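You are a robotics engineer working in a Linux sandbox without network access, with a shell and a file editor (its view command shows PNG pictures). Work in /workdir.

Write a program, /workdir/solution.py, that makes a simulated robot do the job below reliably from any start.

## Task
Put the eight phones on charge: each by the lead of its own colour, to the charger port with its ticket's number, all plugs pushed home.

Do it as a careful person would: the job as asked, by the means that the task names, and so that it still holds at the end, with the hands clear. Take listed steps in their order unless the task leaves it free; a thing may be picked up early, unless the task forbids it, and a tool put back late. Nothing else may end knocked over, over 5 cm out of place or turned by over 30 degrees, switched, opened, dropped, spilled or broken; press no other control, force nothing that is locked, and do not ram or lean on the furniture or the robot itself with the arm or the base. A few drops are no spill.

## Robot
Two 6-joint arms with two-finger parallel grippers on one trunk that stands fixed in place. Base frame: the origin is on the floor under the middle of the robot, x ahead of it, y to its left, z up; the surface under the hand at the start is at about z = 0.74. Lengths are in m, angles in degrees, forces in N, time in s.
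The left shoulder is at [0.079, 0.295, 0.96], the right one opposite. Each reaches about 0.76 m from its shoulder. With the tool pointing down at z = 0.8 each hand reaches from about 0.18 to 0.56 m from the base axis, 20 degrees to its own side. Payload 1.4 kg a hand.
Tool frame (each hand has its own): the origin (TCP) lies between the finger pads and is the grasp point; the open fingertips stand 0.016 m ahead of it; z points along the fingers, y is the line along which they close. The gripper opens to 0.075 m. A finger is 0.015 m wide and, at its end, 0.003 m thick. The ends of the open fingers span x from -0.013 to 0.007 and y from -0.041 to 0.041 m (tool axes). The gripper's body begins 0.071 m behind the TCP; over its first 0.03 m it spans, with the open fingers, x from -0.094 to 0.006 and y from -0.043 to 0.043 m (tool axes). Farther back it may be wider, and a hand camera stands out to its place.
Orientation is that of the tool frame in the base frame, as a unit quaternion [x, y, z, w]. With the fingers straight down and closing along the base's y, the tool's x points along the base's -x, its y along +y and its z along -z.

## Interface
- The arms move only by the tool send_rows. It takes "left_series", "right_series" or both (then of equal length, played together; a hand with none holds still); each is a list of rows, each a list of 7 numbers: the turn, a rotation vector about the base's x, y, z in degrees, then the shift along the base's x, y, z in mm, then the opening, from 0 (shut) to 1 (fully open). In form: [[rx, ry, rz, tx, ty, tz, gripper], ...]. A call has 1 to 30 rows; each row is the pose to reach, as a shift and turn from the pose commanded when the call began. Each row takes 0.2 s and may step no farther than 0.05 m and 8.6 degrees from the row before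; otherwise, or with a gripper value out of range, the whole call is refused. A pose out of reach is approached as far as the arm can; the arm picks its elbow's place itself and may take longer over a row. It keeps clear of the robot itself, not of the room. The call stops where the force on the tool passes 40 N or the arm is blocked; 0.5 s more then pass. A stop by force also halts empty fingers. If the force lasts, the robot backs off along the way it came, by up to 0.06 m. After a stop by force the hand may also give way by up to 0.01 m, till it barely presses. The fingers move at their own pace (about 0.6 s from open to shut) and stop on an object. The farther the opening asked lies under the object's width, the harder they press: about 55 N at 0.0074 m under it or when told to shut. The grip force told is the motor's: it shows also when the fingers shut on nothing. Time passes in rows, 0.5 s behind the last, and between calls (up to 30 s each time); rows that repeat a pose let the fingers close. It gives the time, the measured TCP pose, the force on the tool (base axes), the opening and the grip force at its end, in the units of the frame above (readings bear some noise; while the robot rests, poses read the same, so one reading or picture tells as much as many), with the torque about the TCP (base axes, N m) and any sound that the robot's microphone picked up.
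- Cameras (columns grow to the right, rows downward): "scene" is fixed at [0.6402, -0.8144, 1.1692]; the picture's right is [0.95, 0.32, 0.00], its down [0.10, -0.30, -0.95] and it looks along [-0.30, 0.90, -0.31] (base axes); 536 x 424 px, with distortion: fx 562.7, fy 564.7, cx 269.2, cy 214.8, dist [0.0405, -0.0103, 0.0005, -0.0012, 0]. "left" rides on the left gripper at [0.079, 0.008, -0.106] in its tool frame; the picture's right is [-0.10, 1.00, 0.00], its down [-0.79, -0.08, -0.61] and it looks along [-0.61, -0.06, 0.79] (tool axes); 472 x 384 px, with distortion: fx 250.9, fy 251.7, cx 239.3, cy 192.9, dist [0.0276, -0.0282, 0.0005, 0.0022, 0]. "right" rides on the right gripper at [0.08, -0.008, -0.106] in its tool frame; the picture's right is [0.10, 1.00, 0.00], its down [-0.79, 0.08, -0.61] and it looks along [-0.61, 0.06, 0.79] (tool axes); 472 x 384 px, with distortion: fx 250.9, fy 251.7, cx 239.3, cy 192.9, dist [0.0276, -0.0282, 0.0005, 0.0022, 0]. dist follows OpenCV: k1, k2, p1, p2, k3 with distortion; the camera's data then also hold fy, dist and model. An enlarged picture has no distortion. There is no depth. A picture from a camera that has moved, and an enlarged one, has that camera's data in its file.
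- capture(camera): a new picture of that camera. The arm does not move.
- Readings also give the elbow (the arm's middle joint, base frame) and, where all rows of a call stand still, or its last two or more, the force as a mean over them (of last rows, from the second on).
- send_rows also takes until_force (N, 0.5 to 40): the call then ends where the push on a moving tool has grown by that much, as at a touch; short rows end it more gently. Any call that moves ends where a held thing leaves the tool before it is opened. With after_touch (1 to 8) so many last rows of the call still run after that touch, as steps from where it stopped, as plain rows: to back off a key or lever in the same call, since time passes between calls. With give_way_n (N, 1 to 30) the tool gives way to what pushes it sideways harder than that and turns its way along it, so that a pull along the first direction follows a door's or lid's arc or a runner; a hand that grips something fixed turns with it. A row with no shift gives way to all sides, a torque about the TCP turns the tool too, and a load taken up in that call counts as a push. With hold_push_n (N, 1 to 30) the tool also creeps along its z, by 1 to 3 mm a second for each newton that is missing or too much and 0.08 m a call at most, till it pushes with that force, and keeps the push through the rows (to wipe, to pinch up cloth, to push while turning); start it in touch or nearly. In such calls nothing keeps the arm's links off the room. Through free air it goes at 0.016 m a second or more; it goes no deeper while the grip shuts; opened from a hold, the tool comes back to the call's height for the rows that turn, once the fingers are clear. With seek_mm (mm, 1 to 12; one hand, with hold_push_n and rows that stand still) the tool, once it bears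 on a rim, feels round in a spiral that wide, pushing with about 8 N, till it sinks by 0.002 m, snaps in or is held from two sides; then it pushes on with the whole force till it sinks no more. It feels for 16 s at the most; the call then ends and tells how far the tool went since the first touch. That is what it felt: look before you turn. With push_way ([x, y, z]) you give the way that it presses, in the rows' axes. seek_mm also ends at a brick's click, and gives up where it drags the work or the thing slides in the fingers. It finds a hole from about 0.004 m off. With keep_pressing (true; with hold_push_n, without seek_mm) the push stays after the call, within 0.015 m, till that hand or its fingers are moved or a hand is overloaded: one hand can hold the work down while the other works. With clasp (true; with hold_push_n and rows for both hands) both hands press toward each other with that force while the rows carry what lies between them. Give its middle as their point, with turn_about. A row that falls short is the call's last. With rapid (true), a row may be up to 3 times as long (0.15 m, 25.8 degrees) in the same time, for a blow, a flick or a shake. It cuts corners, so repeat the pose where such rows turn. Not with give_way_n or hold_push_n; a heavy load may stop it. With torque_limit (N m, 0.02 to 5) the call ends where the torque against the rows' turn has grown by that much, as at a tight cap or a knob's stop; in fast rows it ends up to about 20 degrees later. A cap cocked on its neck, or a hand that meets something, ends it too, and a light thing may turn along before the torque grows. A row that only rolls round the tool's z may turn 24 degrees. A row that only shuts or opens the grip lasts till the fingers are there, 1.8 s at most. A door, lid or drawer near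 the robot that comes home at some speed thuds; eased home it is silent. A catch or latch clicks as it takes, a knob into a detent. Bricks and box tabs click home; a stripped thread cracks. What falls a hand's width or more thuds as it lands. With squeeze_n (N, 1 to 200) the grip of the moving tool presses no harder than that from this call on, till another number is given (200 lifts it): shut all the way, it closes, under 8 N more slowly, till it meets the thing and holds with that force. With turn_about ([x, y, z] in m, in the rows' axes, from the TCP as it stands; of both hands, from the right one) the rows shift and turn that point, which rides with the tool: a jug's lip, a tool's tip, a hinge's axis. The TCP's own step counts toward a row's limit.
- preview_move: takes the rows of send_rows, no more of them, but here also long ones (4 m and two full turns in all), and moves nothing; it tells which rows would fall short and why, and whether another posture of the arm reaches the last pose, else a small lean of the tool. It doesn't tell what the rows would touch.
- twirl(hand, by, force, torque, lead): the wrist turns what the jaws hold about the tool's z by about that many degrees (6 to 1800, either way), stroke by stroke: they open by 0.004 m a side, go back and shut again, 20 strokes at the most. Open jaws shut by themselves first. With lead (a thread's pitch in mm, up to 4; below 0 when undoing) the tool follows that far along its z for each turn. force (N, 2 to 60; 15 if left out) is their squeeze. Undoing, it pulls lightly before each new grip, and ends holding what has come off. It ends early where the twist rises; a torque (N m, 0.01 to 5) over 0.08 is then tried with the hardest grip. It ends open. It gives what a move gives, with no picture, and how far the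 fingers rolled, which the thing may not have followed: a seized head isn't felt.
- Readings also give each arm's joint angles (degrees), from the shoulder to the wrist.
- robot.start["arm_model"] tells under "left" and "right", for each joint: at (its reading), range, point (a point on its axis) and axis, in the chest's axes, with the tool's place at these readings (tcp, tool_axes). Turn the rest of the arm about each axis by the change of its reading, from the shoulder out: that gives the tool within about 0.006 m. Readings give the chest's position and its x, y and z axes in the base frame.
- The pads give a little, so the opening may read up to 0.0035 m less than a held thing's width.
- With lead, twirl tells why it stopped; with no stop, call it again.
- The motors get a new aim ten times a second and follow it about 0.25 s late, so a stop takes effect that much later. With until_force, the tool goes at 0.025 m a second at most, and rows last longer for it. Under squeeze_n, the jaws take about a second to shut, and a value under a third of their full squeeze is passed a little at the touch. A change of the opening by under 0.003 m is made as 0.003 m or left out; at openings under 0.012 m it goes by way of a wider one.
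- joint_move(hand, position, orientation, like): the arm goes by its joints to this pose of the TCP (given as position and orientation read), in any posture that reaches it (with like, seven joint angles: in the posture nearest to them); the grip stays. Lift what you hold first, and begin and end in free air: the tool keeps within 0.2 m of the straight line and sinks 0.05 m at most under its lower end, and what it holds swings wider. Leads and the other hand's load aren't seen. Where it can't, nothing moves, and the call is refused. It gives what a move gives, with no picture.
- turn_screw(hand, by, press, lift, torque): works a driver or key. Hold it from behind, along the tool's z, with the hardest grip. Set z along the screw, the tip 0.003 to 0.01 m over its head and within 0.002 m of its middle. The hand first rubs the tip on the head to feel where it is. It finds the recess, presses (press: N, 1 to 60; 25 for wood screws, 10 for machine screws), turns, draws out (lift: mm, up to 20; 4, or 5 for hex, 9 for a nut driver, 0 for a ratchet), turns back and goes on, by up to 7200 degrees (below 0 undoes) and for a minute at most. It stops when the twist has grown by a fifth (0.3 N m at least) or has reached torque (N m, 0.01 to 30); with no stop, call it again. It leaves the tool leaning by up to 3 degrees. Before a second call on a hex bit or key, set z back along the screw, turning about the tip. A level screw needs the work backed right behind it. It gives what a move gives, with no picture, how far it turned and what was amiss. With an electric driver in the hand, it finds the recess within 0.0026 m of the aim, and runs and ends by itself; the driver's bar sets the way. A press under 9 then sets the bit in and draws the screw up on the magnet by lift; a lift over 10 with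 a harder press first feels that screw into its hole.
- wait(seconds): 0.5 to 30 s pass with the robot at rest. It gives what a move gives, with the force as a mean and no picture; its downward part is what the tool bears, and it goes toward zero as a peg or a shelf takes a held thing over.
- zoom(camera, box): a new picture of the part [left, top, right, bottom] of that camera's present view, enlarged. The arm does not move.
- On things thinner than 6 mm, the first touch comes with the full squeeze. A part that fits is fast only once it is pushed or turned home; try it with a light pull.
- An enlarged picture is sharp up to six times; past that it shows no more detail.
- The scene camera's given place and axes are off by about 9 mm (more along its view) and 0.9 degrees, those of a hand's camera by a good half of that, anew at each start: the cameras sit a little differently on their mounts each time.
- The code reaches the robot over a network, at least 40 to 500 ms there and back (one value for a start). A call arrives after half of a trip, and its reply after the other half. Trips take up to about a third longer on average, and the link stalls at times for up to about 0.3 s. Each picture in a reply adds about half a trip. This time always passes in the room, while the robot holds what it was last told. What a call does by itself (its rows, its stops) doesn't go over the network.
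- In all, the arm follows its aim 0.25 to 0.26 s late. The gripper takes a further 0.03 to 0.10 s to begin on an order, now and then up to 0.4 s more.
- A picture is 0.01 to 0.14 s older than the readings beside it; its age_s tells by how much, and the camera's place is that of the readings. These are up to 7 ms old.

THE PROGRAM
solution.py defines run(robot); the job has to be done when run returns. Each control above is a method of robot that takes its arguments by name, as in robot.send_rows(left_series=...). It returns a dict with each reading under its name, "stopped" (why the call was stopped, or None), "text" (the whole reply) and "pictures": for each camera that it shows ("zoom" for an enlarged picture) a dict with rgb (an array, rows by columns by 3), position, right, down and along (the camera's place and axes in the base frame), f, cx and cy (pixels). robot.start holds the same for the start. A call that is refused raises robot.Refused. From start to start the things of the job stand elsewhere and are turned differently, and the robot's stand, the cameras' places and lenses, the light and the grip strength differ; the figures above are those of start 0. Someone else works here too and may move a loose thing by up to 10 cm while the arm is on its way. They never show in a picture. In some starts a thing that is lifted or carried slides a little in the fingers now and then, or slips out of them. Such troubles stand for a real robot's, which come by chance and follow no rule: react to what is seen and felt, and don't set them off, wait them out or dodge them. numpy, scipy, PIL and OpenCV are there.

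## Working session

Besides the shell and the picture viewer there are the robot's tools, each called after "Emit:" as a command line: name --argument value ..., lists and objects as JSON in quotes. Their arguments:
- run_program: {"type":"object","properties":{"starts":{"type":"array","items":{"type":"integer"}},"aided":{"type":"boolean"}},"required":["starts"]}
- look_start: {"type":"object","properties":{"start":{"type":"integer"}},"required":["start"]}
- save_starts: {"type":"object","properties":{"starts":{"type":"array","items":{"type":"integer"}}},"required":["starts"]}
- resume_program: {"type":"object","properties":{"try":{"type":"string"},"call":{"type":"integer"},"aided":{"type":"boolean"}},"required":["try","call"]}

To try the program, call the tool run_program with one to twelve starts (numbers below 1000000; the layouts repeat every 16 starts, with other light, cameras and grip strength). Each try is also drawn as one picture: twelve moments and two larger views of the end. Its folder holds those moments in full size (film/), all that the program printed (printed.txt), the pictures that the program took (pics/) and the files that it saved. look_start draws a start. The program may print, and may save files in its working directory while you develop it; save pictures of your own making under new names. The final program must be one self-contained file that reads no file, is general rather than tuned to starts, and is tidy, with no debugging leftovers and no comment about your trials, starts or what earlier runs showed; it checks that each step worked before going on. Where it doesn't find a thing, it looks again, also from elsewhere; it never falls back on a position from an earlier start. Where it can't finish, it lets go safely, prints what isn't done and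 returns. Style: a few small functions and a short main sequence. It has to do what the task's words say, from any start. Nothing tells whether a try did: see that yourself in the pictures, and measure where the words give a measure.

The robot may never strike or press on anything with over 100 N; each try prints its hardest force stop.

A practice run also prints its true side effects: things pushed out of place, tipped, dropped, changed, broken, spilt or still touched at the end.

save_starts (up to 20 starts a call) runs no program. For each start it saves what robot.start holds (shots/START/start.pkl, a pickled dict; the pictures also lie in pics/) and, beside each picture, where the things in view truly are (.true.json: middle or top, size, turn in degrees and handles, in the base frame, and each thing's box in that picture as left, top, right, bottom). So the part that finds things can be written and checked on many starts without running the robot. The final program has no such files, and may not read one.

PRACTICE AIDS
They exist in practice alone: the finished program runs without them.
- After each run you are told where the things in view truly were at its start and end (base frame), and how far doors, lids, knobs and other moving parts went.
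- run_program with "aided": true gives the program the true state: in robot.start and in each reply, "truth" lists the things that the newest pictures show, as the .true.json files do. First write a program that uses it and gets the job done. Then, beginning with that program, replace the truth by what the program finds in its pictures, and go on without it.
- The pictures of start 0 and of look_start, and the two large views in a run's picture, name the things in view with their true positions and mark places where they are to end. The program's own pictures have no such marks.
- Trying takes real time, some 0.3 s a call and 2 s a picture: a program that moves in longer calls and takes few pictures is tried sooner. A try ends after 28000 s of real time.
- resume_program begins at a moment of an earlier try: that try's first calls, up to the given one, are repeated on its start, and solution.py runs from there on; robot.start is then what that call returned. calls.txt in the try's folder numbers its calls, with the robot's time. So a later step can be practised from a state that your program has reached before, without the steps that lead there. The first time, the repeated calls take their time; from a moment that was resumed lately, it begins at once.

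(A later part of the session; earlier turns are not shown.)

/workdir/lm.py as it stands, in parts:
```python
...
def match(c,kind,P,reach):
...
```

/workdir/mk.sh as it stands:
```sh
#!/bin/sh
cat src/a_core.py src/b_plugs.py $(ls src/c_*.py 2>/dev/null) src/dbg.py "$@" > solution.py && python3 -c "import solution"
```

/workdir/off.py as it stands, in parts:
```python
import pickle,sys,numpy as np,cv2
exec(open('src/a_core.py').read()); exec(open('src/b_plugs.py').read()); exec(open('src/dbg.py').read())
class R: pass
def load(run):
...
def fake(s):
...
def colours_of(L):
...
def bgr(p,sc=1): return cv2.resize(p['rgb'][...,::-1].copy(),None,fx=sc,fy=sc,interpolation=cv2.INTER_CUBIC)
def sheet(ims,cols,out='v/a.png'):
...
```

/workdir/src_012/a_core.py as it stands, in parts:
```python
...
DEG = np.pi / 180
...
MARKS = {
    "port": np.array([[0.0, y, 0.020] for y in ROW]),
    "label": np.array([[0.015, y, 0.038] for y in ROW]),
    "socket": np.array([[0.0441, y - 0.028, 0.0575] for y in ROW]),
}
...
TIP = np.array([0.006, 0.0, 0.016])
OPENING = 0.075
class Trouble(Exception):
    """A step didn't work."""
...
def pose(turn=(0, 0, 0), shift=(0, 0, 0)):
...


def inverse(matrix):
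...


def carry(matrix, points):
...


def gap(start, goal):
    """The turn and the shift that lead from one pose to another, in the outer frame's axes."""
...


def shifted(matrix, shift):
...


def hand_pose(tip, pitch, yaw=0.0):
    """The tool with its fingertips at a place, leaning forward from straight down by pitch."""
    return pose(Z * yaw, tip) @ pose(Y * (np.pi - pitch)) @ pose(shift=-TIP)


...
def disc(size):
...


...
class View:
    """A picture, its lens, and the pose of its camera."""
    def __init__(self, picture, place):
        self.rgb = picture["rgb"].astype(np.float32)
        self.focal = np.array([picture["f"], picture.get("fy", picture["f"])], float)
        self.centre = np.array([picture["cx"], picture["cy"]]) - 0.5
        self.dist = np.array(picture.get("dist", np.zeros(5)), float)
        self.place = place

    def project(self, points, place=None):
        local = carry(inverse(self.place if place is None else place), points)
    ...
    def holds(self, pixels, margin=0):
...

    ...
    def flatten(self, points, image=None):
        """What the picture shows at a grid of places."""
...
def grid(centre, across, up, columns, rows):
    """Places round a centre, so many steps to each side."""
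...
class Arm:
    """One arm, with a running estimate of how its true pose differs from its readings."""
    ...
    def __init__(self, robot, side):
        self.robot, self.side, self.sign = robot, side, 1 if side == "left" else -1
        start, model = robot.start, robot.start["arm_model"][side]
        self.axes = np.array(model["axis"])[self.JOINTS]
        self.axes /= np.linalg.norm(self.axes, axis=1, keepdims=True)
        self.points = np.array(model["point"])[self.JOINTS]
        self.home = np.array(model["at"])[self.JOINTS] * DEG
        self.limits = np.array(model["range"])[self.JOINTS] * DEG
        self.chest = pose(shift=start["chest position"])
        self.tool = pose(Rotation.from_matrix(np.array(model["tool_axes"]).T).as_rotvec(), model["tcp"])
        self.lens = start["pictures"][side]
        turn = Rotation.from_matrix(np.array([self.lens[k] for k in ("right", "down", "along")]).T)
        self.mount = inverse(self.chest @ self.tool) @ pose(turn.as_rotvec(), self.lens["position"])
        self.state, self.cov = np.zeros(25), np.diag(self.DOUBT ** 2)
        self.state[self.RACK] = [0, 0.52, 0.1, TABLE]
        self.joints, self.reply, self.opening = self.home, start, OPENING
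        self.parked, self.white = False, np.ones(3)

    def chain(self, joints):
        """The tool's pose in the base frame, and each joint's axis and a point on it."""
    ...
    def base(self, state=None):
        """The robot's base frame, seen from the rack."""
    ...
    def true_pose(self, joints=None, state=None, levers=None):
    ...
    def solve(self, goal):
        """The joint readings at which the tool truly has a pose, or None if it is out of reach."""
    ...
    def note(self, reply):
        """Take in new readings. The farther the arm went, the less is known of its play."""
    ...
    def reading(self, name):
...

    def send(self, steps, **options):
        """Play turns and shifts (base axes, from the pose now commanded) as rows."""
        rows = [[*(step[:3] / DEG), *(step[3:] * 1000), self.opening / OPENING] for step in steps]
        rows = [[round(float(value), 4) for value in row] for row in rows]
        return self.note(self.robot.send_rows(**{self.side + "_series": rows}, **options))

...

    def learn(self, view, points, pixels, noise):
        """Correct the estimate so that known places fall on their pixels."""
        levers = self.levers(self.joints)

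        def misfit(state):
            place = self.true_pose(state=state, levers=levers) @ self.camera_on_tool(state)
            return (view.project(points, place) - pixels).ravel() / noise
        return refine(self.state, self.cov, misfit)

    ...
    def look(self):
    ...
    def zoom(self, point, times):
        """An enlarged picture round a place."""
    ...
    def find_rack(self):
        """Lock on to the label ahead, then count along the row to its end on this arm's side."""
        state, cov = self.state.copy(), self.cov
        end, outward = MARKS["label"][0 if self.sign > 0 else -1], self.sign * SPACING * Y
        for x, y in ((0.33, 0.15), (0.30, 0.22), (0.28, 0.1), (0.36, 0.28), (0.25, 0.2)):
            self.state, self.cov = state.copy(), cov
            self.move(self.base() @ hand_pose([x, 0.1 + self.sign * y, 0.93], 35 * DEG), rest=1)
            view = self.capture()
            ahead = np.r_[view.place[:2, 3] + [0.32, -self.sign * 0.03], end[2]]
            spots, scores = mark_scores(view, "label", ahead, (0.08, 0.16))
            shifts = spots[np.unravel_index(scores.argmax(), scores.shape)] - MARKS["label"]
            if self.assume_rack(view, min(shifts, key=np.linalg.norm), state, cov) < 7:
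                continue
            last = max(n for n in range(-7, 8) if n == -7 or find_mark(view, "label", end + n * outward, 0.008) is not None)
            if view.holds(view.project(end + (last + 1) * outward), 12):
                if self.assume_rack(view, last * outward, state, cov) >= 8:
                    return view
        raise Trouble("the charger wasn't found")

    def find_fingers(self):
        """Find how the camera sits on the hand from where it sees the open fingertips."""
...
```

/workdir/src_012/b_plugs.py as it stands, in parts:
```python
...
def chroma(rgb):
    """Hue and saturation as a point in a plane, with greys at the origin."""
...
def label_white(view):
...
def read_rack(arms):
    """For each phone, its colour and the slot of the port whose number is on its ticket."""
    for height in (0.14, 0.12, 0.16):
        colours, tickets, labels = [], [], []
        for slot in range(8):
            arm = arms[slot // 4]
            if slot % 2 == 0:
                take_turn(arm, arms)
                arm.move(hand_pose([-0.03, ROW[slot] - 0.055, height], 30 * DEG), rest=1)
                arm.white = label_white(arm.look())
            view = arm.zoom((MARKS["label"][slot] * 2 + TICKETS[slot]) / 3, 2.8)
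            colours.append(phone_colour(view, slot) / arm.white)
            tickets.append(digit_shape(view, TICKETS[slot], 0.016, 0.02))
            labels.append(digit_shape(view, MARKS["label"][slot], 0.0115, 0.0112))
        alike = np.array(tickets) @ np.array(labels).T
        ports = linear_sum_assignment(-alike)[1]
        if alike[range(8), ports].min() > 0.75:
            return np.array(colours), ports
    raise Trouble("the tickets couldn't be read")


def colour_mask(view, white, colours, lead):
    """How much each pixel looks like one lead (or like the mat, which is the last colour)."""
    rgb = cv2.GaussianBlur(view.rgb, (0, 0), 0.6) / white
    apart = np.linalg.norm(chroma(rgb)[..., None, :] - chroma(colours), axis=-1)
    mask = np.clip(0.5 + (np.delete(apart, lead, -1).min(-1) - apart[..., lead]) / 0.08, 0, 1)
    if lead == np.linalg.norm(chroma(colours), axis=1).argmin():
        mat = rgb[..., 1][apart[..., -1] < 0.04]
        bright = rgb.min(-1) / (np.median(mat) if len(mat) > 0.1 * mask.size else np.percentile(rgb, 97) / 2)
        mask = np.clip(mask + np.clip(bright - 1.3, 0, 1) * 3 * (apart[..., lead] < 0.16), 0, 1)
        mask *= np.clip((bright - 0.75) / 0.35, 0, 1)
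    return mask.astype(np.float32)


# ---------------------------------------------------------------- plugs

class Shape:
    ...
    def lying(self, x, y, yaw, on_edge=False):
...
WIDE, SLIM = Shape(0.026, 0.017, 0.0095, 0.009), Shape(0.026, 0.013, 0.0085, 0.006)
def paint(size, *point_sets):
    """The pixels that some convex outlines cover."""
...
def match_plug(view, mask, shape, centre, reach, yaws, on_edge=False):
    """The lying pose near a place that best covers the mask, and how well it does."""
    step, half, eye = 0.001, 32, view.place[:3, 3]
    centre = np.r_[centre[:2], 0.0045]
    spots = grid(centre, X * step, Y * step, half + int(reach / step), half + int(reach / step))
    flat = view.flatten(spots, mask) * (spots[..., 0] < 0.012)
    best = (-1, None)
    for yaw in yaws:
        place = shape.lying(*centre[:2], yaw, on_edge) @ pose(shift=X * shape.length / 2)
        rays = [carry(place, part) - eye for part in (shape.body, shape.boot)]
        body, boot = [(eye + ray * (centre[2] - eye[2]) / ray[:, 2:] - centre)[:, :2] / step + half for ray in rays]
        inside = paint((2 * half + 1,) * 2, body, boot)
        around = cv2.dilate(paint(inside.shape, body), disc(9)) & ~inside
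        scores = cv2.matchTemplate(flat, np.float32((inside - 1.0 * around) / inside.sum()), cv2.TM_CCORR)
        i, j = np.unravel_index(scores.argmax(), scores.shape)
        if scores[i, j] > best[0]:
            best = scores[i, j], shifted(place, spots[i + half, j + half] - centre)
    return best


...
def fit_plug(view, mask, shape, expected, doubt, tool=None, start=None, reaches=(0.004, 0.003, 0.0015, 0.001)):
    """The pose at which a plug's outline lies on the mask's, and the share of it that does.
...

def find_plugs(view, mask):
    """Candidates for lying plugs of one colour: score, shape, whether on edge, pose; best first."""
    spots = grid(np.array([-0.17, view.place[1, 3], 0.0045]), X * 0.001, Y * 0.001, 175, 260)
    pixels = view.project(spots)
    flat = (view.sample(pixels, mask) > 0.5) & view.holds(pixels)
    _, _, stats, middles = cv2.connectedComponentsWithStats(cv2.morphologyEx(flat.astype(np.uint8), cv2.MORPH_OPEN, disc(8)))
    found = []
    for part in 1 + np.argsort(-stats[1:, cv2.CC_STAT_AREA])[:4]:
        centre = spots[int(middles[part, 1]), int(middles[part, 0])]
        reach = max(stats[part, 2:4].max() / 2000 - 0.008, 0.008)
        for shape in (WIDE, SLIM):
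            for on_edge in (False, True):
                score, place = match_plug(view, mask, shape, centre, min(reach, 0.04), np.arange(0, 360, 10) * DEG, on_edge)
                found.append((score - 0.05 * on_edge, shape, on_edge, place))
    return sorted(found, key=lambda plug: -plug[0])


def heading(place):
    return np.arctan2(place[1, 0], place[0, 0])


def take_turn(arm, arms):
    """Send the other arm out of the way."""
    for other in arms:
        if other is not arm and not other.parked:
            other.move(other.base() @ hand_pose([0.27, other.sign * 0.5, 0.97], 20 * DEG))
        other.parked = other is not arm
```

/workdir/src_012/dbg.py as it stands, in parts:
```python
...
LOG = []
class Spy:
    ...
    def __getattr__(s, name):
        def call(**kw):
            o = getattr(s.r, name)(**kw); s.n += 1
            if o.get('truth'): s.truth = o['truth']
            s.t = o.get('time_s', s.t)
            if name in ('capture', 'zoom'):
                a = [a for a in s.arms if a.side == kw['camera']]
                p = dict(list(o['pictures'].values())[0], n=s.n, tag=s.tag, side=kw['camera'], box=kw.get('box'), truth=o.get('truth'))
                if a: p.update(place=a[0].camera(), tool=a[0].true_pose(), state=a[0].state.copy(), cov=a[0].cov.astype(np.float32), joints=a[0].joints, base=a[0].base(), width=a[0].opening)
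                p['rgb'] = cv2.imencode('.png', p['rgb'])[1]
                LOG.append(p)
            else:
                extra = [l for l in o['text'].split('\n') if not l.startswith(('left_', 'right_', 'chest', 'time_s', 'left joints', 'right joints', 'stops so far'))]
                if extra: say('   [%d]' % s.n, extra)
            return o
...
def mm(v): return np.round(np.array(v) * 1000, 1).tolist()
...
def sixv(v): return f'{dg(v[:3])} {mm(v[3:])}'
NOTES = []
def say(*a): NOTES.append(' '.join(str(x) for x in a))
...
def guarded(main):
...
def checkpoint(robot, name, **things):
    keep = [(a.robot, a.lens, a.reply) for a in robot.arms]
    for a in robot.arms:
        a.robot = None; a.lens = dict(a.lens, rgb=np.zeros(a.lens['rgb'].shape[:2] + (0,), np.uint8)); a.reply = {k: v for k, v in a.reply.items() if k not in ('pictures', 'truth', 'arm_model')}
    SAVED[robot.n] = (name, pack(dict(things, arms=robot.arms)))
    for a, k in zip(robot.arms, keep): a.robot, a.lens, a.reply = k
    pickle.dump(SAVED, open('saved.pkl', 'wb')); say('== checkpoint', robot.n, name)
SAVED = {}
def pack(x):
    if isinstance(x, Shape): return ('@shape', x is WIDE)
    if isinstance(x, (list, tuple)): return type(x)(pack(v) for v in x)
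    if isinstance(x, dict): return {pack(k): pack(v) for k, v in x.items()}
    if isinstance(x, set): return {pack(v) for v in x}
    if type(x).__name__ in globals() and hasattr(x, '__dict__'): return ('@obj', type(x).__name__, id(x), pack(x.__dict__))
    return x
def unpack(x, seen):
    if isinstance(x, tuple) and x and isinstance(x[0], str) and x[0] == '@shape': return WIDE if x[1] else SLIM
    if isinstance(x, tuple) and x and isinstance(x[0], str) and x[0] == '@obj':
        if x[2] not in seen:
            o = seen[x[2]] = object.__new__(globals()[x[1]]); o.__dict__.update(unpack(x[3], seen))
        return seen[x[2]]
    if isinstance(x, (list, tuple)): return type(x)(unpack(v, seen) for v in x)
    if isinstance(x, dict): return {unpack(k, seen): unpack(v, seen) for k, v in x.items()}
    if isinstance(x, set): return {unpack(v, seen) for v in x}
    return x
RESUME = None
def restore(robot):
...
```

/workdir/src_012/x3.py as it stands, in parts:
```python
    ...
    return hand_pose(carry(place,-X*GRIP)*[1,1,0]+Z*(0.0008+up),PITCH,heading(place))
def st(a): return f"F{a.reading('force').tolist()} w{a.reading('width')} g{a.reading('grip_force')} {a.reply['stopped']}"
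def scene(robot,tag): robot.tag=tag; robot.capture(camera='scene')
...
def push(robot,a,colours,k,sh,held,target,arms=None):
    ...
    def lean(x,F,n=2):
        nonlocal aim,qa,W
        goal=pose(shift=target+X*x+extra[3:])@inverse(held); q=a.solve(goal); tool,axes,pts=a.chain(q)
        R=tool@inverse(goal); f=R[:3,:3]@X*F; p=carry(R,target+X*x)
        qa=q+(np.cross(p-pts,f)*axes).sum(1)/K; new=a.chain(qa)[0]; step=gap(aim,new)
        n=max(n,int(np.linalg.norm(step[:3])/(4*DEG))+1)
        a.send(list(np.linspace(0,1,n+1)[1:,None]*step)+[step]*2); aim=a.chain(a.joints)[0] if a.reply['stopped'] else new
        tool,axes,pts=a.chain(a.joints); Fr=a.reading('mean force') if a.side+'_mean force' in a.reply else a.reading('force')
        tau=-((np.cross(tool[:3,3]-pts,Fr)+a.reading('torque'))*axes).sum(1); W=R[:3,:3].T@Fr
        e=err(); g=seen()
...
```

```bash
cd /workdir; python3 - <<'E'
import re
s=open('src/a_core.py').read()
old=s[s.index('    def send(self, steps'):s.index('    def learn(self')]
new='''    def play(self, way):
        """Go from the first of some poses, in the readings' terms, through the others: one a row."""
        for first in range(0, len(way) - 1, 30):
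            steps = [gap(way[first], goal) for goal in way[first + 1:first + 31]]
            rows = [np.r_[step[:3] / DEG, step[3:] * 1000, self.opening / OPENING].round(4).tolist() for step in steps]
            self.note(self.robot.send_rows(**{self.side + "_series": rows}))
            if self.reply["stopped"]:
                raise Trouble(self.reply["stopped"])

    def reach(self, goal):
        joints = self.solve(goal)
        if joints is None:
            raise Trouble("out of reach")
        return joints

    def move(self, *goals, speed=0.035, rest=1):
        """Go through true poses in straight lines."""
        way = [self.chain(self.joints)[0]]
        for goal in goals:
            way += line(way[-1], self.chain(self.reach(goal))[0], speed)
        self.play(way + way[-1:] * rest)

    def set_opening(self, width):
        self.opening = width
        self.play([np.eye(4)] * 2)

'''
s=s.replace(old,new)
s=s.replace('''def hand_pose(tip''','''def line(start, goal, speed, turning=7.5 * DEG):
    """The poses that lead to a goal in even steps."""
    way = gap(start, goal)
    count = int(max(np.linalg.norm(way[:3]) / turning, np.linalg.norm(way[3:]) / speed)) + 1
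    return [pose(way[:3] * part, start[:3, 3] + way[3:] * part) @ shifted(start, -start[:3, 3])
            for part in np.arange(1, count + 1) / count]


def hand_pose(tip''')
s=s.replace("35 * DEG), rest=1)","35 * DEG))")
s=s.replace("self.parked, self.white = False, np.ones(3)","self.parked, self.white, self.colours = False, np.ones(3), None")
s=s.replace("        self.place = place\n\n    def project","        self.place, self.marks = place, 0\n\n    def project")
open('src/a_core.py','w').write(s)

s=open('src/b_plugs.py').read()
s=s.replace("30 * DEG), rest=1)","30 * DEG))")
old=s[s.index('def colour_mask('):s.index('# ---------------------------------------------------------------- plugs')]
new='''def colour_masks(view, white, colours):
    """For each lead, how much each pixel looks like it. The last of the colours is the mat's."""
    rgb = cv2.GaussianBlur(view.rgb, (0, 0), 0.6) / np.float32(white)
    tint = chroma(rgb)
    apart = np.array([np.hypot(tint[..., 0] - a, tint[..., 1] - b) for a, b in np.float32(chroma(colours))])
    masks = [np.clip(0.5 + (np.delete(apart, lead, 0).min(0) - apart[lead]) / 0.08, 0, 1) for lead in range(8)]
    # The white lead is told from grey things by its brightness against the mat.
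    pale = np.linalg.norm(chroma(colours), axis=1).argmin()
    mat = rgb[..., 1][apart[-1] < 0.04]
    bright = rgb.min(-1) / (np.median(mat) if len(mat) > 0.1 * apart[0].size else np.percentile(rgb, 97) / 2)
    masks[pale] = np.clip(masks[pale] + np.clip(bright - 1.3, 0, 1) * 3 * (apart[pale] < 0.16), 0, 1)
    masks[pale] *= np.clip((bright - 0.75) / 0.35, 0, 1)
    return np.float32(masks)


'''
s=s.replace(old,new)
old=s[s.index('def find_plugs('):s.index('def heading(')]
new='''def plug_spots(view, mask):
    """The few places on the table where the mask is thick and stands alone."""
    spots = grid(np.array([-0.16, view.place[1, 3], 0.0045]), X * 0.001, Y * 0.001, 160, 240)
    flat = view.flatten(spots, mask)
    thick = cv2.blur(flat, (13, 13)) - cv2.blur(flat, (61, 61))
    peaks = np.argwhere((thick > 0.35) & (thick == cv2.dilate(thick, disc(31))))
    return [spots[i, j] for i, j in sorted(peaks, key=lambda peak: -thick[tuple(peak)])[:4]]


def find_plug(view, mask, shape, rival):
    """The score and pose of the best match for a lying plug that doesn't look more like a rival kind."""
    best = (0, None)
    for spot in plug_spots(view, mask):
        own, other = [max((match_plug(view, mask, kind, spot, 0.014, np.arange(0, 360, 10) * DEG, on_edge)
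                           for on_edge in (False, True)), key=lambda match: match[0]) for kind in (shape, rival)]
        if own[0] > best[0] and own[0] >= other[0]:
            best = own
    return best


'''
s=s.replace(old,new)
s=s.replace("        if scores[i, j] > best[0]:\n            best = scores[i, j], shifted","        if scores[i, j] - 0.05 * on_edge > best[0]:\n            best = scores[i, j] - 0.05 * on_edge, shifted")
s=s[:s.index('def take_turn(')].rstrip()+'\n'
open('src/b_plugs.py','w').write(s)
E
cat > src/c_work.py <<'E'


# ---------------------------------------------------------------- the job

PITCH = 30 * DEG  # How far the fingers lean forward on a plug.
GRIP = 0.019  # How far behind the front of its body they take it.
STIFFNESS = np.array([250, 370, 350, 17, 13, 10])  # Of the joints, in N m per radian.


class Plug:
    """One end of a lead, and the mouth that it belongs in."""

    def __init__(self, lead, shape, mouth, near):
        self.lead, self.shape, self.mouth = lead, shape, mouth
        self.place = shape.lying(-0.1, near[1], 0)
        self.home, self.tries, self.twin = False, 0, None

    def __str__(self):
        return f"phone {self.lead + 1} from the left: the plug for the {'charger' if self.shape is WIDE else 'phone'}"


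def take_turn(arm, arms):
    """Send the other arm out of the way."""
    for other in arms:
        if other is not arm and not other.parked:
            other.move(other.base() @ hand_pose([0.27, other.sign * 0.5, 0.97], 20 * DEG))
        other.parked = other is not arm


def get_ready(arms):
    """Find the rack with both arms, read it, and list the plugs."""
    mats = []
    for arm in arms:
        take_turn(arm, arms)
        view = arm.find_rack()
        mat = view.flatten(grid(np.array([-0.07, view.place[1, 3], 0]), X * 0.002, Y * 0.002, 25, 60))
        mats.append(np.median(mat, axis=(0, 1)) / label_white(view))
        for y in (0.12, 0.16, 0.08, 0.2):
            arm.move(hand_pose([-0.17, arm.sign * y, 0.07], 10 * DEG))
            if arm.find_fingers():
                break
        else:
            raise Trouble("the fingers weren't seen")
        arm.look()
    colours, ports = read_rack(arms)
    for arm in arms:
        arm.colours = np.vstack([colours, np.mean(mats, axis=0)])
    plugs = []
    for lead, port in enumerate(MARKS["port"][ports]):
        wide, slim = Plug(lead, WIDE, port, port), Plug(lead, SLIM, MARKS["socket"][lead], port)
        wide.twin, slim.twin = slim, wide
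        plugs += [wide, slim]
    return plugs


def lead_mask(arm, view, plug):
    return colour_masks(view, arm.white, arm.colours)[plug.lead]


def arm_at(arms, point):
    """The arm on whose side of the robot a place is."""
    return arms[0] if carry(inverse(arms[0].base()), point)[1] > 0 else arms[1]


def search(arms, plug):
    """Look over the table for a plug, first where it is thought to lie."""
    guess = np.clip(plug.place[1, 3], -0.3, 0.3)
    for x, aside in ((-0.168, 0), (-0.168, 0.1), (-0.168, -0.1), (-0.23, 0), (-0.2, 0.25), (-0.2, -0.25)):
        tip = np.array([x, np.clip(guess + aside, -0.33, 0.33), 0.16])
        arm = arm_at(arms, tip)
        take_turn(arm, arms)
        arm.opening = 0
        arm.move(hand_pose(tip, 15 * DEG))
        arm.robot.tag = 'table'  #D
        view = arm.look()
        mask = lead_mask(arm, view, plug)
        if plug.twin.home:
            seated = view.project(carry(plug.twin.place, plug.twin.shape.body))
            mask *= 1 - cv2.dilate(paint(mask.shape, seated), disc(5))
        score, place = find_plug(view, mask, plug.shape, plug.shape if plug.twin.home else plug.twin.shape)
        note_plug(plug, place); say(' search', round(float(score), 2), None if place is None else sixv(gap(np.eye(4), place)))  #D
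        if score > 0.55:
            plug.place = place
            return
    raise Trouble("it wasn't found")


def grip_pose(place, height):
    """The hand over a plug, with its fingertips at a height."""
    return hand_pose(np.r_[carry(place, -X * GRIP)[:2], height], PITCH, heading(place))


def at_mouth(plug, depth, up=0.0):
    """The pose of a plug in line with its mouth, with its body's front at a depth."""
    return pose(shift=plug.mouth + X * depth + Z * up)


def choose_arm(arms, plug):
    """An arm that reaches the plug, and if it can be, its mouth too."""
    first = arm_at(arms, (plug.place[:3, 3] + plug.mouth) / 2)
    able = [arm for arm in sorted(arms, key=lambda arm: arm is not first)
            if all(arm.solve(grip_pose(plug.place, height)) is not None for height in (0, 0.1))]
    if not able:
        raise Trouble("it lies out of reach")
    return max(able, key=lambda arm: arm.solve(grip_pose(at_mouth(plug, 0.02), plug.mouth[2])) is not None)


def see_lying(arm, plug):
    """Find a plug's exact place from close above."""
    arm.robot.tag = 'hover'  #D
    arm.look()
    middle = carry(plug.place, -X * plug.shape.length / 2)
    view = arm.zoom(middle, 3.5)
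    mask = lead_mask(arm, view, plug)
    score, place = match_plug(view, mask, plug.shape, middle, 0.012, heading(plug.place) + np.arange(-20, 21, 5) * DEG)
    note_plug(plug, place); say(' hover', round(float(score), 2), sixv(gap(plug.place, place)))  #D
    if score < 0.5:
        raise Trouble("it has moved")
    plug.place, share = fit_plug(view, mask, plug.shape, place, np.r_[1 * DEG, 1 * DEG, 10 * DEG, 0.004, 0.004, 0.0003])
    note_plug(plug, plug.place); say('  fit', round(share, 2), sixv(gap(place, plug.place)))  #D


def see_held(arm, plug, held):
    """Find how a plug sits in the hand."""
    tool = arm.true_pose()
    view = arm.zoom(carry(tool @ held, -X * 0.008), 5)
    place, share = fit_plug(view, lead_mask(arm, view, plug), plug.shape, tool @ held,
                            np.r_[2 * DEG, 5 * DEG, 2 * DEG, 0.002, 0.002, 0.002], tool)
    note_plug(plug, place); say('  held', round(share, 2), sixv(gap(tool @ held, place)))  #D
    if share < 0.3:
        raise Trouble("it has slipped")
    return inverse(tool) @ place


def pick(arm, plug):
    """Take a lying plug. The fingers come down shut, so that no cord gets between them."""
    shape = plug.shape
    arm.opening = 0
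    arm.move(grip_pose(plug.place, 0.1), grip_pose(plug.place, 0.03))
    see_lying(arm, plug)
    arm.move(grip_pose(plug.place, shape.height + 0.004), speed=0.012)
    arm.set_opening(shape.width + 0.012)
    arm.robot.tag = 'low'  #D
    arm.look()
    arm.move(grip_pose(plug.place, 0.0008), speed=0.008, rest=2)
    say('  down', sixv(gap(grip_pose(plug.place, 0.0008), arm.true_pose())))  #D
    arm.set_opening(0)
    say('  width', arm.reading("width"), arm.reading("grip_force"))  #D
    if abs(arm.reading("width") + 0.0013 - shape.width) > 0.0015:
        raise Trouble("the grip is wrong")
    arm.robot.tag = 'shut'  #D
    tool = arm.true_pose()
    along = carry(inverse(tool), plug.place[:3, 3]) * [1, 0, 1]
    return see_held(arm, plug, pose(shift=along) @ pose(Y * (PITCH - np.pi)))


def bring(arm, plug, held):
    """Carry a held plug over the other leads to its mouth."""
    start, height, far = arm.true_pose() @ held, plug.mouth[2] + 0.03, -plug.shape.tongue - 0.035
    clear = shifted(start, start[:3, 0] * -0.012 + Z * 0.008)
    way = [clear, shifted(clear, Z * (height - clear[2, 3])), at_mouth(plug, far, 0.03), at_mouth(plug, far)]
    arm.move(*[place @ inverse(held) for place in way], speed=0.018)
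    arm.robot.tag = 'far'  #D
    arm.look()
    held = see_held(arm, plug, held)
    arm.robot.tag = 'near'  #D
    for depth in (-0.012, -0.003):
        arm.move(at_mouth(plug, depth - plug.shape.tongue) @ inverse(held), speed=0.01)
        view = arm.look()
        say('  near', view.marks, sixv(gap(at_mouth(plug, 0), arm.true_pose() @ held)))  #D
    return held


def lean(arm, aim, place, held, force):
    """Hold a plug at a place and push it along with a force, by bending the soft joints that much.

    Gives the pose now commanded, which the next call takes as its aim."""
    joints = arm.reach(place @ inverse(held))
    tool, axes, points = arm.chain(joints)
    front = tool @ held
    goal = arm.chain(joints + (np.cross(front[:3, 3] - points, front[:3, 0] * force) * axes).sum(1) / STIFFNESS)[0]
    arm.play([aim] + line(aim, goal, 0.008, 2 * DEG) + [goal] * 2)
    return goal


def see_loaded(arm, held):
    """Where a held plug is while the arm bends under a push. The arm learns nothing from this."""
    state, cov = arm.state, arm.cov
    arm.cov = cov + np.diag(np.r_[np.zeros(19), arm.PLAY_SIZE * 5] ** 2)
    arm.look()
    place = arm.true_pose() @ held
    arm.state, arm.cov = state, cov
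    return place


def push(arm, plug, held):
    """Push a plug home, ever harder, and ease off again."""
    aim, aside = arm.chain(arm.joints)[0], np.zeros(3)
    depth, home = -plug.shape.tongue - 0.002, False
    arm.robot.tag = 'push'  #D
    for force in (0, 1, 3, 6, 10, 14, 17, 20, 22, 24, 26):
        aim = lean(arm, aim, shifted(at_mouth(plug, min(depth + 0.001, 0)), aside), held, force)
        snapped, felt = "snap" in arm.reply["text"], arm.base()[:3, :3] @ arm.reading("mean force")
        miss = see_loaded(arm, held)[:3, 3] - plug.mouth
        say('  push', force, mm(miss), felt.round(1).tolist(), snapped)  #D
        depth, home = miss[0], snapped or miss[0] > -0.001 and force > 6
        aside += felt * [0, 0.0005, 0.0002] * (force > 1)
        if home or np.abs(miss[1:]).max() > 0.004:
            break
    lean(arm, aim, at_mouth(plug, depth), held, 0)
    if not home:
        arm.move(at_mouth(plug, -0.03) @ inverse(held), speed=0.008)
        raise Trouble("it didn't go home")
    plug.home, plug.place = True, at_mouth(plug, 0)


def release(arm):
    """Open the fingers a little and draw them up and away."""
    arm.set_opening(min(float(arm.reading("width")) + 0.012, OPENING))
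    tool = arm.true_pose()
    above = hand_pose(np.r_[carry(tool, TIP)[:2] - [0.02, 0], 0.11], PITCH, np.arctan2(-tool[0, 1], tool[1, 1]))
    arm.move(shifted(tool, [-0.004, 0, 0.02]), above, speed=0.02, rest=0)


def put_down(arm, plug):
    """Lay what the hand holds back where the plug lay, pointing at the rack."""
    x, y = plug.place[:2, 3]
    plug.place = plug.shape.lying(np.clip(x, -0.14, -0.04), y, 0)
    tool = arm.true_pose()
    arm.move(shifted(tool, Z * 0.03), grip_pose(plug.place, carry(tool, TIP)[2] + 0.03),
             grip_pose(plug.place, 0.003), speed=0.018)


def plug_in(arms, plug):
    search(arms, plug)
    arm = choose_arm(arms, plug)
    take_turn(arm, arms)
    try:
        held = pick(arm, plug)
        push(arm, plug, bring(arm, plug, held))
    except Trouble as trouble:
        say(' TROUBLE', trouble)  #D
        if arm.opening == 0 and arm.reading("width") > 0.002 and carry(arm.true_pose(), TIP)[2] > 0.008:
            put_down(arm, plug)
    release(arm)


def work(arms, plugs):
    while True:
        left = [plug for plug in plugs if not plug.home and plug.tries < 3]
        if not left:
            return
        checkpoint(arms[0].robot, 'next', plugs=plugs)  #D
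        plug = min(left, key=lambda plug: (plug.shape is SLIM, plug.tries, abs(plug.mouth[1] - plug.twin.mouth[1]) * (plug.shape is SLIM)))
        plug.tries += 1
        say('PLUG', NAMES[plug.lead], 'wide' if plug.shape is WIDE else 'slim', plug.tries, 't', arms[0].robot.t)  #D
        try:
            plug_in(arms, plug)
        except Trouble as trouble:
            say(' TROUBLE2', trouble)  #D
            pass
E
cat > src/x4.py <<'E'
def main(robot):
    if RESUME:
        S=restore(robot); arms,plugs=S['arms'],S['plugs']
    else:
        arms=[Arm(robot,s) for s in('left','right')]; robot.arms=arms
        plugs=get_ready(arms)
    LOG.append(dict(tag='colours',colours=arms[0].colours,white={a.side:a.white for a in arms},side=None,rgb=cv2.imencode('.png',np.zeros((2,2,3),np.uint8))[1]))
    work(arms,plugs)
    robot.tag='end'
    for y in (0.2,0.0,-0.2):
        a=arm_at(arms,np.array([-0.168,y,0.16])); take_turn(a,arms); a.opening=0; a.move(hand_pose([-0.12,y,0.16],20*DEG)); a.look()
    take_turn(None,arms)
    print('not done:',[NAMES[p.lead]+('W' if p.shape is WIDE else 's') for p in plugs if not p.home],'tries',sum(p.tries for p in plugs))
run=guarded(main)
E
cat >> src/dbg.py <<'E'
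NAMES = 'red yellow blue white green pink orange purple'.split()
def note_plug(plug, place):
    if place is not None: LOG[-1].update(lead=plug.lead, plug=place, wide=plug.shape is WIDE)
E
python3 - <<'E'
s=open('/workdir/src/dbg.py').read()
s=s.replace("    for a, k in zip(robot.arms, keep): a.robot, a.lens, a.reply = k\n","    for a, k in zip(robot.arms, keep): a.robot, a.lens, a.reply = k\n    open('notes.txt', 'w').write('\\n'.join(NOTES) + '\\n')\n")
s=s.replace("LOG.append(p)\n","p.pop('cov', None); p.pop('truth', None); LOG.append(p)\n")
s=s.replace("if extra: say(","if extra and extra != ['heard: snap']: say(")
open('/workdir/src/dbg.py','w').write(s)
s=open('/workdir/off.py').read()
s=s.replace("exec(open('src/dbg.py').read())","exec(open('src/c_work.py').read()); exec(open('src/dbg.py').read())")
open('/workdir/off.py','w').write(s)
E
./mk.sh src/x4.py; python3 - <<'E'
exec(open('off.py').read())
import time
for r in ('008_start13','008_start5','012_start5'):
    L=load(r); C,W=colours_of(L)
    for p in [p for p in L if p['tag']=='table' and not p.get('box')][:4]:
        v=View(p,p['place']); t=time.time(); M=colour_masks(v,W[p['side']],C); t1=time.time()-t; out=[]
        for k in range(8):
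            for sh,rv in ((WIDE,SLIM),(SLIM,WIDE)):
                s,P=find_plug(v,M[k],sh,rv)
                if s>0.3: out.append(f"{NAMES[k][:3]}{'W' if sh is WIDE else 's'} {s:.2f} {int(heading(P)/DEG)}{'E' if abs(P[2,2])<.5 else ''}")
        print(r,round(t1,2),round(time.time()-t,1),out)
# pickle test
S=pack(dict(p=[1])); 
E
```

```text
008_start13 0.07 4.4 ['whiW 0.87 10', 'whis 0.87 10', 'pins 0.73 10', 'oraW 0.93 0', 'oras 0.89 0', 'purW 0.88 0', 'purs 0.90 0']
008_start13 0.03 3.8 ['yelW 0.93 0', 'yels 0.87 0', 'whiW 0.84 10', 'whis 0.79 10', 'greW 0.90 10', 'gres 0.91 10', 'pinW 0.92 0', 'pins 0.91 0', 'oraW 0.91 0', 'oras 0.35 140', 'purW 0.88 0', 'purs 0.89 0']
008_start13 0.04 3.6 ['redW 0.84 10', 'reds 0.84 10', 'yels 0.63 -30', 'bluW 0.90 20', 'blus 0.88 20', 'greW 0.86 10', 'pins 0.77 -90']
008_start13 0.04 5.2 ['redW 0.87 10', 'reds 0.84 10', 'yelW 0.91 0', 'yels 0.91 0', 'blus 0.90 20', 'whis 0.77 0', 'greW 0.88 10', 'gres 0.87 10', 'pinW 0.92 0', 'pins 0.92 0']
008_start5 0.03 2.9 ['whiW 0.90 20', 'whis 0.90 20', 'pins 0.91 10', 'oraW 0.91 0', 'oras 0.91 0', 'purW 0.70 -170', 'purs 0.73 -170']
008_start5 0.03 4.9 ['yelW 0.91 -10', 'yels 0.88 0', 'whiW 0.86 20', 'whis 0.82 20', 'gres 0.88 -19', 'pinW 0.91 10', 'pins 0.89 10', 'oraW 0.91 0', 'oras 0.32 170', 'purs 0.52 90']
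012_start5 0.04 3.8 ['redW 0.88 0', 'reds 0.86 0', 'yelW 0.88 0', 'yels 0.86 0', 'bluW 0.91 -10', 'blus 0.89 -10', 'greW 0.92 -19', 'gres 0.91 -19', 'pinW 0.90 10', 'pins 0.89 10']
012_start5 0.04 4.8 ['reds 0.85 -30', 'yelW 0.91 0', 'yels 0.87 0', 'bluW 0.90 -10', 'blus 0.88 -10', 'greW 0.89 -19', 'gres 0.91 -19', 'pinW 0.90 10', 'pins 0.46 -59', 'oras 0.50 180']
```

```bash
cd /workdir; python3 - <<'E'
s=open('src/dbg.py').read()
old=s[s.index('def pack(x):'):s.index('def unpack(')]
new='''def pack(x, seen=None):
    seen = set() if seen is None else seen
    if isinstance(x, Shape): return ('@shape', x is WIDE)
    if isinstance(x, (list, tuple)): return type(x)(pack(v, seen) for v in x)
    if isinstance(x, dict): return {k: pack(v, seen) for k, v in x.items()}
    if type(x).__name__ in globals() and hasattr(x, '__dict__'):
        if id(x) in seen: return ('@obj', type(x).__name__, id(x), None)
        seen.add(id(x)); return ('@obj', type(x).__name__, id(x), pack(x.__dict__, seen))
    return x
'''
s=s.replace(old,new)
open('src/dbg.py','w').write(s)
s=open('src/c_work.py').read()
s=s.replace("        if score > 0.55:\n","        if score > 0.55 and view.holds(view.project(carry(place, plug.shape.body)), 15).all():\n")
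open('src/c_work.py','w').write(s)
E
./mk.sh src/x4.py; python3 - <<'E'
exec(open('off.py').read())
a=Arm(fake(5),'left'); w=Plug(0,WIDE,X,X); s=Plug(0,SLIM,X,X); w.twin=s; s.twin=w
r=R(); r.arms=[a]; r.n=3
checkpoint(r,'x',plugs=[w,s]); T=unpack(pickle.loads(pickle.dumps(SAVED[3][1])),{}); print(T['plugs'][0].twin is T['plugs'][1], len(pickle.dumps(SAVED)))
import os; os.remove('saved.pkl'); os.remove('notes.txt')
E
```

```text
True 9443
```

Emit:
run_program --starts '[5,13]'

```text
start 5: the program ran to its end; ended at 745 s after 614 calls; force stops 0; side effects: none; picture: runs/013_start5/film.png
truly, at the start (base frame, m): red charging lead middle [0.371, 0.289, 0.742]; red wide plug middle [0.457, 0.305, 0.745], turned -92.0 degrees; red slim plug middle [0.454, 0.265, 0.744], turned -92.0 degrees; yellow charging lead middle [0.302, 0.102, 0.742]; yellow wide plug middle [0.388, 0.115, 0.745], turned -95.0 degrees; yellow slim plug middle [0.383, 0.075, 0.744], turned -95.0 degrees; blue charging lead middle [0.319, 0.392, 0.742]; blue wide plug middle [0.406, 0.391, 0.745], turned -104.0 degrees; blue slim plug middle [0.395, 0.352, 0.744], turned -104.0 degrees; white charging lead middle [0.318, -0.071, 0.742]; white wide plug middle [0.392, -0.025, 0.745], turned -71.0 degrees; white slim plug middle [0.404, -0.063, 0.744], turned -71.0 degrees; green charging lead middle [0.317, 0.232, 0.742]; green wide plug middle [0.403, 0.221, 0.745], turned -110.0 degrees; green slim plug middle [0.388, 0.184, 0.744], turned -110.0 degrees; pink charging lead middle [0.377, 0.029, 0.742]
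truly, at the end (base frame, m): red charging lead middle [0.452, 0.33, 0.786]; red wide plug middle [0.504, 0.294, 0.76], turned -89.0 degrees; red slim plug middle [0.547, 0.348, 0.798], turned -90.0 degrees; yellow charging lead middle [0.496, 0.143, 0.775]; yellow wide plug middle [0.504, 0.213, 0.76], turned -92.0 degrees; yellow slim plug middle [0.425, 0.064, 0.748], turned -57.0 degrees; blue charging lead middle [0.463, 0.273, 0.776]; blue wide plug middle [0.504, 0.376, 0.76], turned -88.0 degrees; blue slim plug middle [0.547, 0.184, 0.798], turned -91.0 degrees; white charging lead middle [0.461, 0.044, 0.773]; white wide plug middle [0.504, -0.034, 0.76], turned -90.0 degrees; white slim plug middle [0.547, 0.102, 0.798], turned -90.0 degrees; green charging lead middle [0.468, 0.06, 0.776]; green wide plug middle [0.503, 0.129, 0.761], turned -84.0 degrees; green slim plug middle [0.547, 0.02, 0.797], turned -90.0 degrees; pink charging lead middle [0.45, -0.02, 0.771]
not done: ['yellows'] tries 18

start 13: the program ran to its end; ended at 941 s after 646 calls; force stops 0; side effects: none; picture: runs/013_start13/film.png
truly, at the start (base frame, m): red charging lead middle [0.292, 0.259, 0.742]; red wide plug middle [0.371, 0.296, 0.745], turned -78.0 degrees; red slim plug middle [0.379, 0.257, 0.744], turned -78.0 degrees; yellow charging lead middle [0.262, 0.132, 0.743]; yellow wide plug middle [0.349, 0.147, 0.745], turned -91.0 degrees; yellow slim plug middle [0.342, 0.106, 0.745], turned -94.0 degrees; blue charging lead middle [0.303, 0.36, 0.742]; blue wide plug middle [0.378, 0.403, 0.745], turned -73.0 degrees; blue slim plug middle [0.388, 0.365, 0.744], turned -73.0 degrees; white charging lead middle [0.329, -0.052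, 0.742]; white wide plug middle [0.412, -0.023, 0.745], turned -83.0 degrees; white slim plug middle [0.415, -0.063, 0.744], turned -83.0 degrees; green charging lead middle [0.329, 0.101, 0.742]; green wide plug middle [0.41, 0.133, 0.745], turned -82.0 degrees; green slim plug middle [0.415, 0.093, 0.744], turned -82.0 degrees; pink charging lead middle [0.264, 0.046, 0.742]
truly, at the end (base frame, m): red charging lead middle [0.406, 0.339, 0.768]; red wide plug middle [0.454, 0.294, 0.76], turned -91.0 degrees; red slim plug middle [0.496, 0.347, 0.796], turned -86.0 degrees; yellow charging lead middle [0.404, 0.261, 0.783]; yellow wide plug middle [0.45, 0.213, 0.76], turned -92.0 degrees; yellow slim plug middle [0.497, 0.266, 0.797], turned -90.0 degrees; blue charging lead middle [0.402, 0.211, 0.761]; blue wide plug middle [0.428, 0.318, 0.745], turned -26.0 degrees; blue slim plug middle [0.497, 0.184, 0.798], turned -89.0 degrees; white charging lead middle [0.418, 0.113, 0.765]; white wide plug middle [0.422, 0.03, 0.745], turned 172.0 degrees; white slim plug middle [0.497, 0.102, 0.797], turned -90.0 degrees; green charging lead middle [0.398, 0.056, 0.768]; green wide plug middle [0.45, 0.128, 0.759], turned -85.0 degrees; green slim plug middle [0.497, 0.02, 0.797], turned -90.0 degrees; pink charging lead middle [0.398, -0.023, 0.77]
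not done: [] tries 17
```

```bash
cd /workdir; cat > summ.py <<'E'
import sys,re
for r in sys.argv[1:]:
    print('##',r); cur=[]; out=[]
    for l in open(f'runs/{r}/notes.txt'):
        w=l.split()
        if not w: continue
        if w[0]=='==': ck=w[2]
        elif w[0]=='PLUG':
            if cur: out.append(cur)
            cur=[f'[{ck}]',w[1][:3],w[2][0],w[3]]
        elif w[0]=='search': cur.append('S'+w[1])
        elif w[0]=='hover': cur.append('H'+w[1])
        elif w[0]=='fit': cur.append('f'+w[1])
        elif w[0]=='width': cur.append('w'+str(round(float(w[1])*1000,1)))
        elif w[0]=='held': cur.append('h'+w[1])
        elif w[0]=='push':
            x=l[l.index('[')+1:].split(',')[0]
            if not any(c.startswith('P') for c in cur[4:]) or w[1]=='0': cur.append('P')
            cur.append(x+('!'+w[1] if w[-1]=='True' else ''))
        elif w[0] in('near','down'): pass
        else: cur.append('<'+l.strip()[:110]+'>')
    out.append(cur)
    for c in out: print(' '.join(c))
E
python3 summ.py 013_start5 013_start13
```

```text
## 013_start5
[30] red w 1 S0.86 H0.91 f0.83 w15.8 h0.85 h0.85 P -10.5 -9.0 -7.9 -7.1 -5.3 -4.5 -3.8 -0.1!20
[68] yel w 1 S0.89 H0.94 f0.83 w15.8 h0.84 h0.85 P -9.7 -9.1 -8.5 -7.7 -6.7 -5.8 -5.1 -0.6!20
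[105] blu w 1 S0.89 H0.93 f0.83 w15.8 h0.74 h0.75 P -10.7 -8.3 -6.7 -4.9 -3.0 -1.2 3.2!17
[140] whi w 1 S0.88 H0.94 f0.92 w15.8 h0.8 h0.81 P -9.4 -8.8 -8.1 -7.1 -5.9 -4.9 -4.3 -0.1!20
[178] gre w 1 S0.0 S0.59 H0.66 f0.88 w15.8 h0.85 h0.63 P -10.1 -9.2 -8.6 -7.8 -6.6 -4.9 -4.3 -0.2!20
[218] pin w 1 S0.89 H0.92 f0.68 w15.8 h0.81 h0.85 P -9.9 -8.8 -7.7 -7.0 -5.8 -5.0 -4.7 -0.3!20
[255] ora w 1 S0.91 H0.94 f0.85 w15.8 h0.95 h0.93 P -10.8 -8.7 -7.7 -7.2 -6.4 -5.3 -4.5 -3.7 0.5!22
[295] pur w 1 S0.92 H0.92 f0.87 w15.8 h0.89 h0.82 P -10.8 -10.0 -8.7 -6.9 -4.8 -4.2 -3.3 0.6!20
[332] red s 1 S0.82 H0.89 f0.59 w11.9 h0.81 h0.7 P -8.2 -7.2 -6.8 -6.4 -6.0 -5.7 -4.4 -0.8!20
[370] yel s 1 S0.86 <TROUBLE2 it lies out of reach>
[372] ora s 1 S0.86 H0.9 f0.84 w11.5 h0.62 h0.87 P -8.1 -7.6 -7.0 -6.4 -5.9 -5.0 -4.6 -3.8 -0.4!22
[412] pin s 1 S0.86 H0.92 f0.86 w11.5 h0.81 h0.86 P -8.7 -8.3 -7.2 -6.8 -6.4 -5.1 -4.4 -1.2!20
[451] gre s 1 S0.89 H0.83 f0.87 w11.5 h0.68 h0.81 P -8.0 -7.5 -6.7 -5.8 -5.4 -4.0 -3.4 -0.0!20
[489] pur s 1 S0.86 H0.9 f0.8 w11.5 h0.74 h0.44 P -7.4 -6.5 -6.1 -5.4 -4.9 -4.1 -1.6 2.2!20
[527] whi s 1 S0.86 H0.87 f0.82 w11.5 h0.7 h0.69 P -8.1 -7.5 -6.4 -5.9 -5.6 -4.4 -3.6 -0.2!20
[565] blu s 1 S0.62 H0.74 f0.51 w11.9 h0.33 h0.75 P -8.4 -8.2 -7.1 -6.1 -5.7 -4.4 -3.6 -0.6!20
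[602] yel s 2 S0.89 <TROUBLE2 it lies out of reach>
[604] yel s 3 S0.9 <TROUBLE2 it lies out of reach>
## 013_start13
[30] red w 1 S0.86 H0.91 f0.87 w16.0 h0.81 h0.84 P -11.1 -9.0 -7.7 -6.7 -6.5 -5.7 -4.7 -2.1!20
[68] yel w 1 S0.92 H0.93 f0.85 w16.0 h0.83 h0.79 P -10.7 -9.0 -8.0 -7.0 -5.6 -4.9 -0.8
[103] blu w 1 S0.9 H0.94 f0.84 w16.0 h0.75 h0.82 P -10.2 -8.3 -6.4 -4.3 -2.1 -0.7
[136] whi w 1 S0.86 H0.9 f0.89 w15.6 h0.67 h0.68 P -9.2 -3.8 -3.1 -2.5 -0.7
[168] gre w 1 S0.88 H0.91 f0.86 w16.0 h0.81 h0.75 P -9.6 -8.6 -7.7 -7.0 -6.2 -0.5
[202] pin w 1 S0.87 H0.94 f0.82 w16.0 h0.77 h0.83 P -9.0 -8.2 -7.7 -6.7 -5.3 -4.0 1.6
[237] ora w 1 S0.92 H0.93 f0.84 w16.0 h0.9 h0.88 P -10.4 -9.0 -7.6 -6.9 -5.8 -4.3 -3.6 0.1!20
[275] pur w 1 S0.91 H0.92 f0.84 w16.0 h0.84 h0.72 P -10.3 -9.3 -8.6 -7.6 -6.5 -5.0 -4.0 0.2!20
[312] red s 1 S0.86 H0.88 f0.64 w11.7 h0.84 h0.77 P -7.4 -6.7 -6.2 -5.6 -5.2 -4.2 -3.6 0.3!20
[350] yel s 1 S0.87 H0.88 f0.83 w11.7 h0.73 h0.85 P -8.4 -8.1 -7.2 -6.9 -6.6 -6.4 -5.3 -4.4 -1.2!22
[389] ora s 1 S0.86 H0.94 f0.85 w11.7 h0.26 <TROUBLE it has slipped>
[403] pin s 1 S0.79 H0.91 f0.74 w11.7 h0.74 h0.86 P -8.6 -7.8 -6.9 -6.6 -6.0 -4.7 -4.0 -0.7!20
[442] gre s 1 S0.86 H0.93 f0.83 w11.7 h0.82 h0.79 P -8.0 -7.3 -6.2 -5.9 -5.5 -4.4 -3.8 -0.2!20
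[480] pur s 1 S0.9 H0.9 f0.87 w11.7 h0.87 h0.4 P -9.1 -9.2 -8.5 -7.5 -7.3 -6.7 -6.2 -3.2 0.1!22
[520] whi s 1 S0.85 H0.87 f0.76 w11.7 h0.63 h0.8 P -7.6 -7.0 -6.6 -5.7 -5.2 -4.4 -3.7 -3.1 0.2!22
[560] blu s 1 S0.78 H0.84 f0.63 w11.7 h0.76 h0.7 P -8.8 -5.8 -5.5 -4.3 -3.5 -3.0 -2.0 -1.3 1.7!22
[599] ora s 2 S0.88 H0.94 f0.84 w11.7 h0.47 h0.89 P -8.0 -7.3 -6.2 -6.0 -5.5 -4.4 -3.5 -0.2!20
```

```bash
cd /workdir; python3 - <<'E'
exec(open('off.py').read())
ims=[]
for r in ('013_start5','013_start13'):
    L=load(r)
    ims+=[bgr(p,1.3)[::-1,::-1].copy() for p in L if p['tag']=='end']
sheet(ims,3)
E
```

```text
(no output)
```

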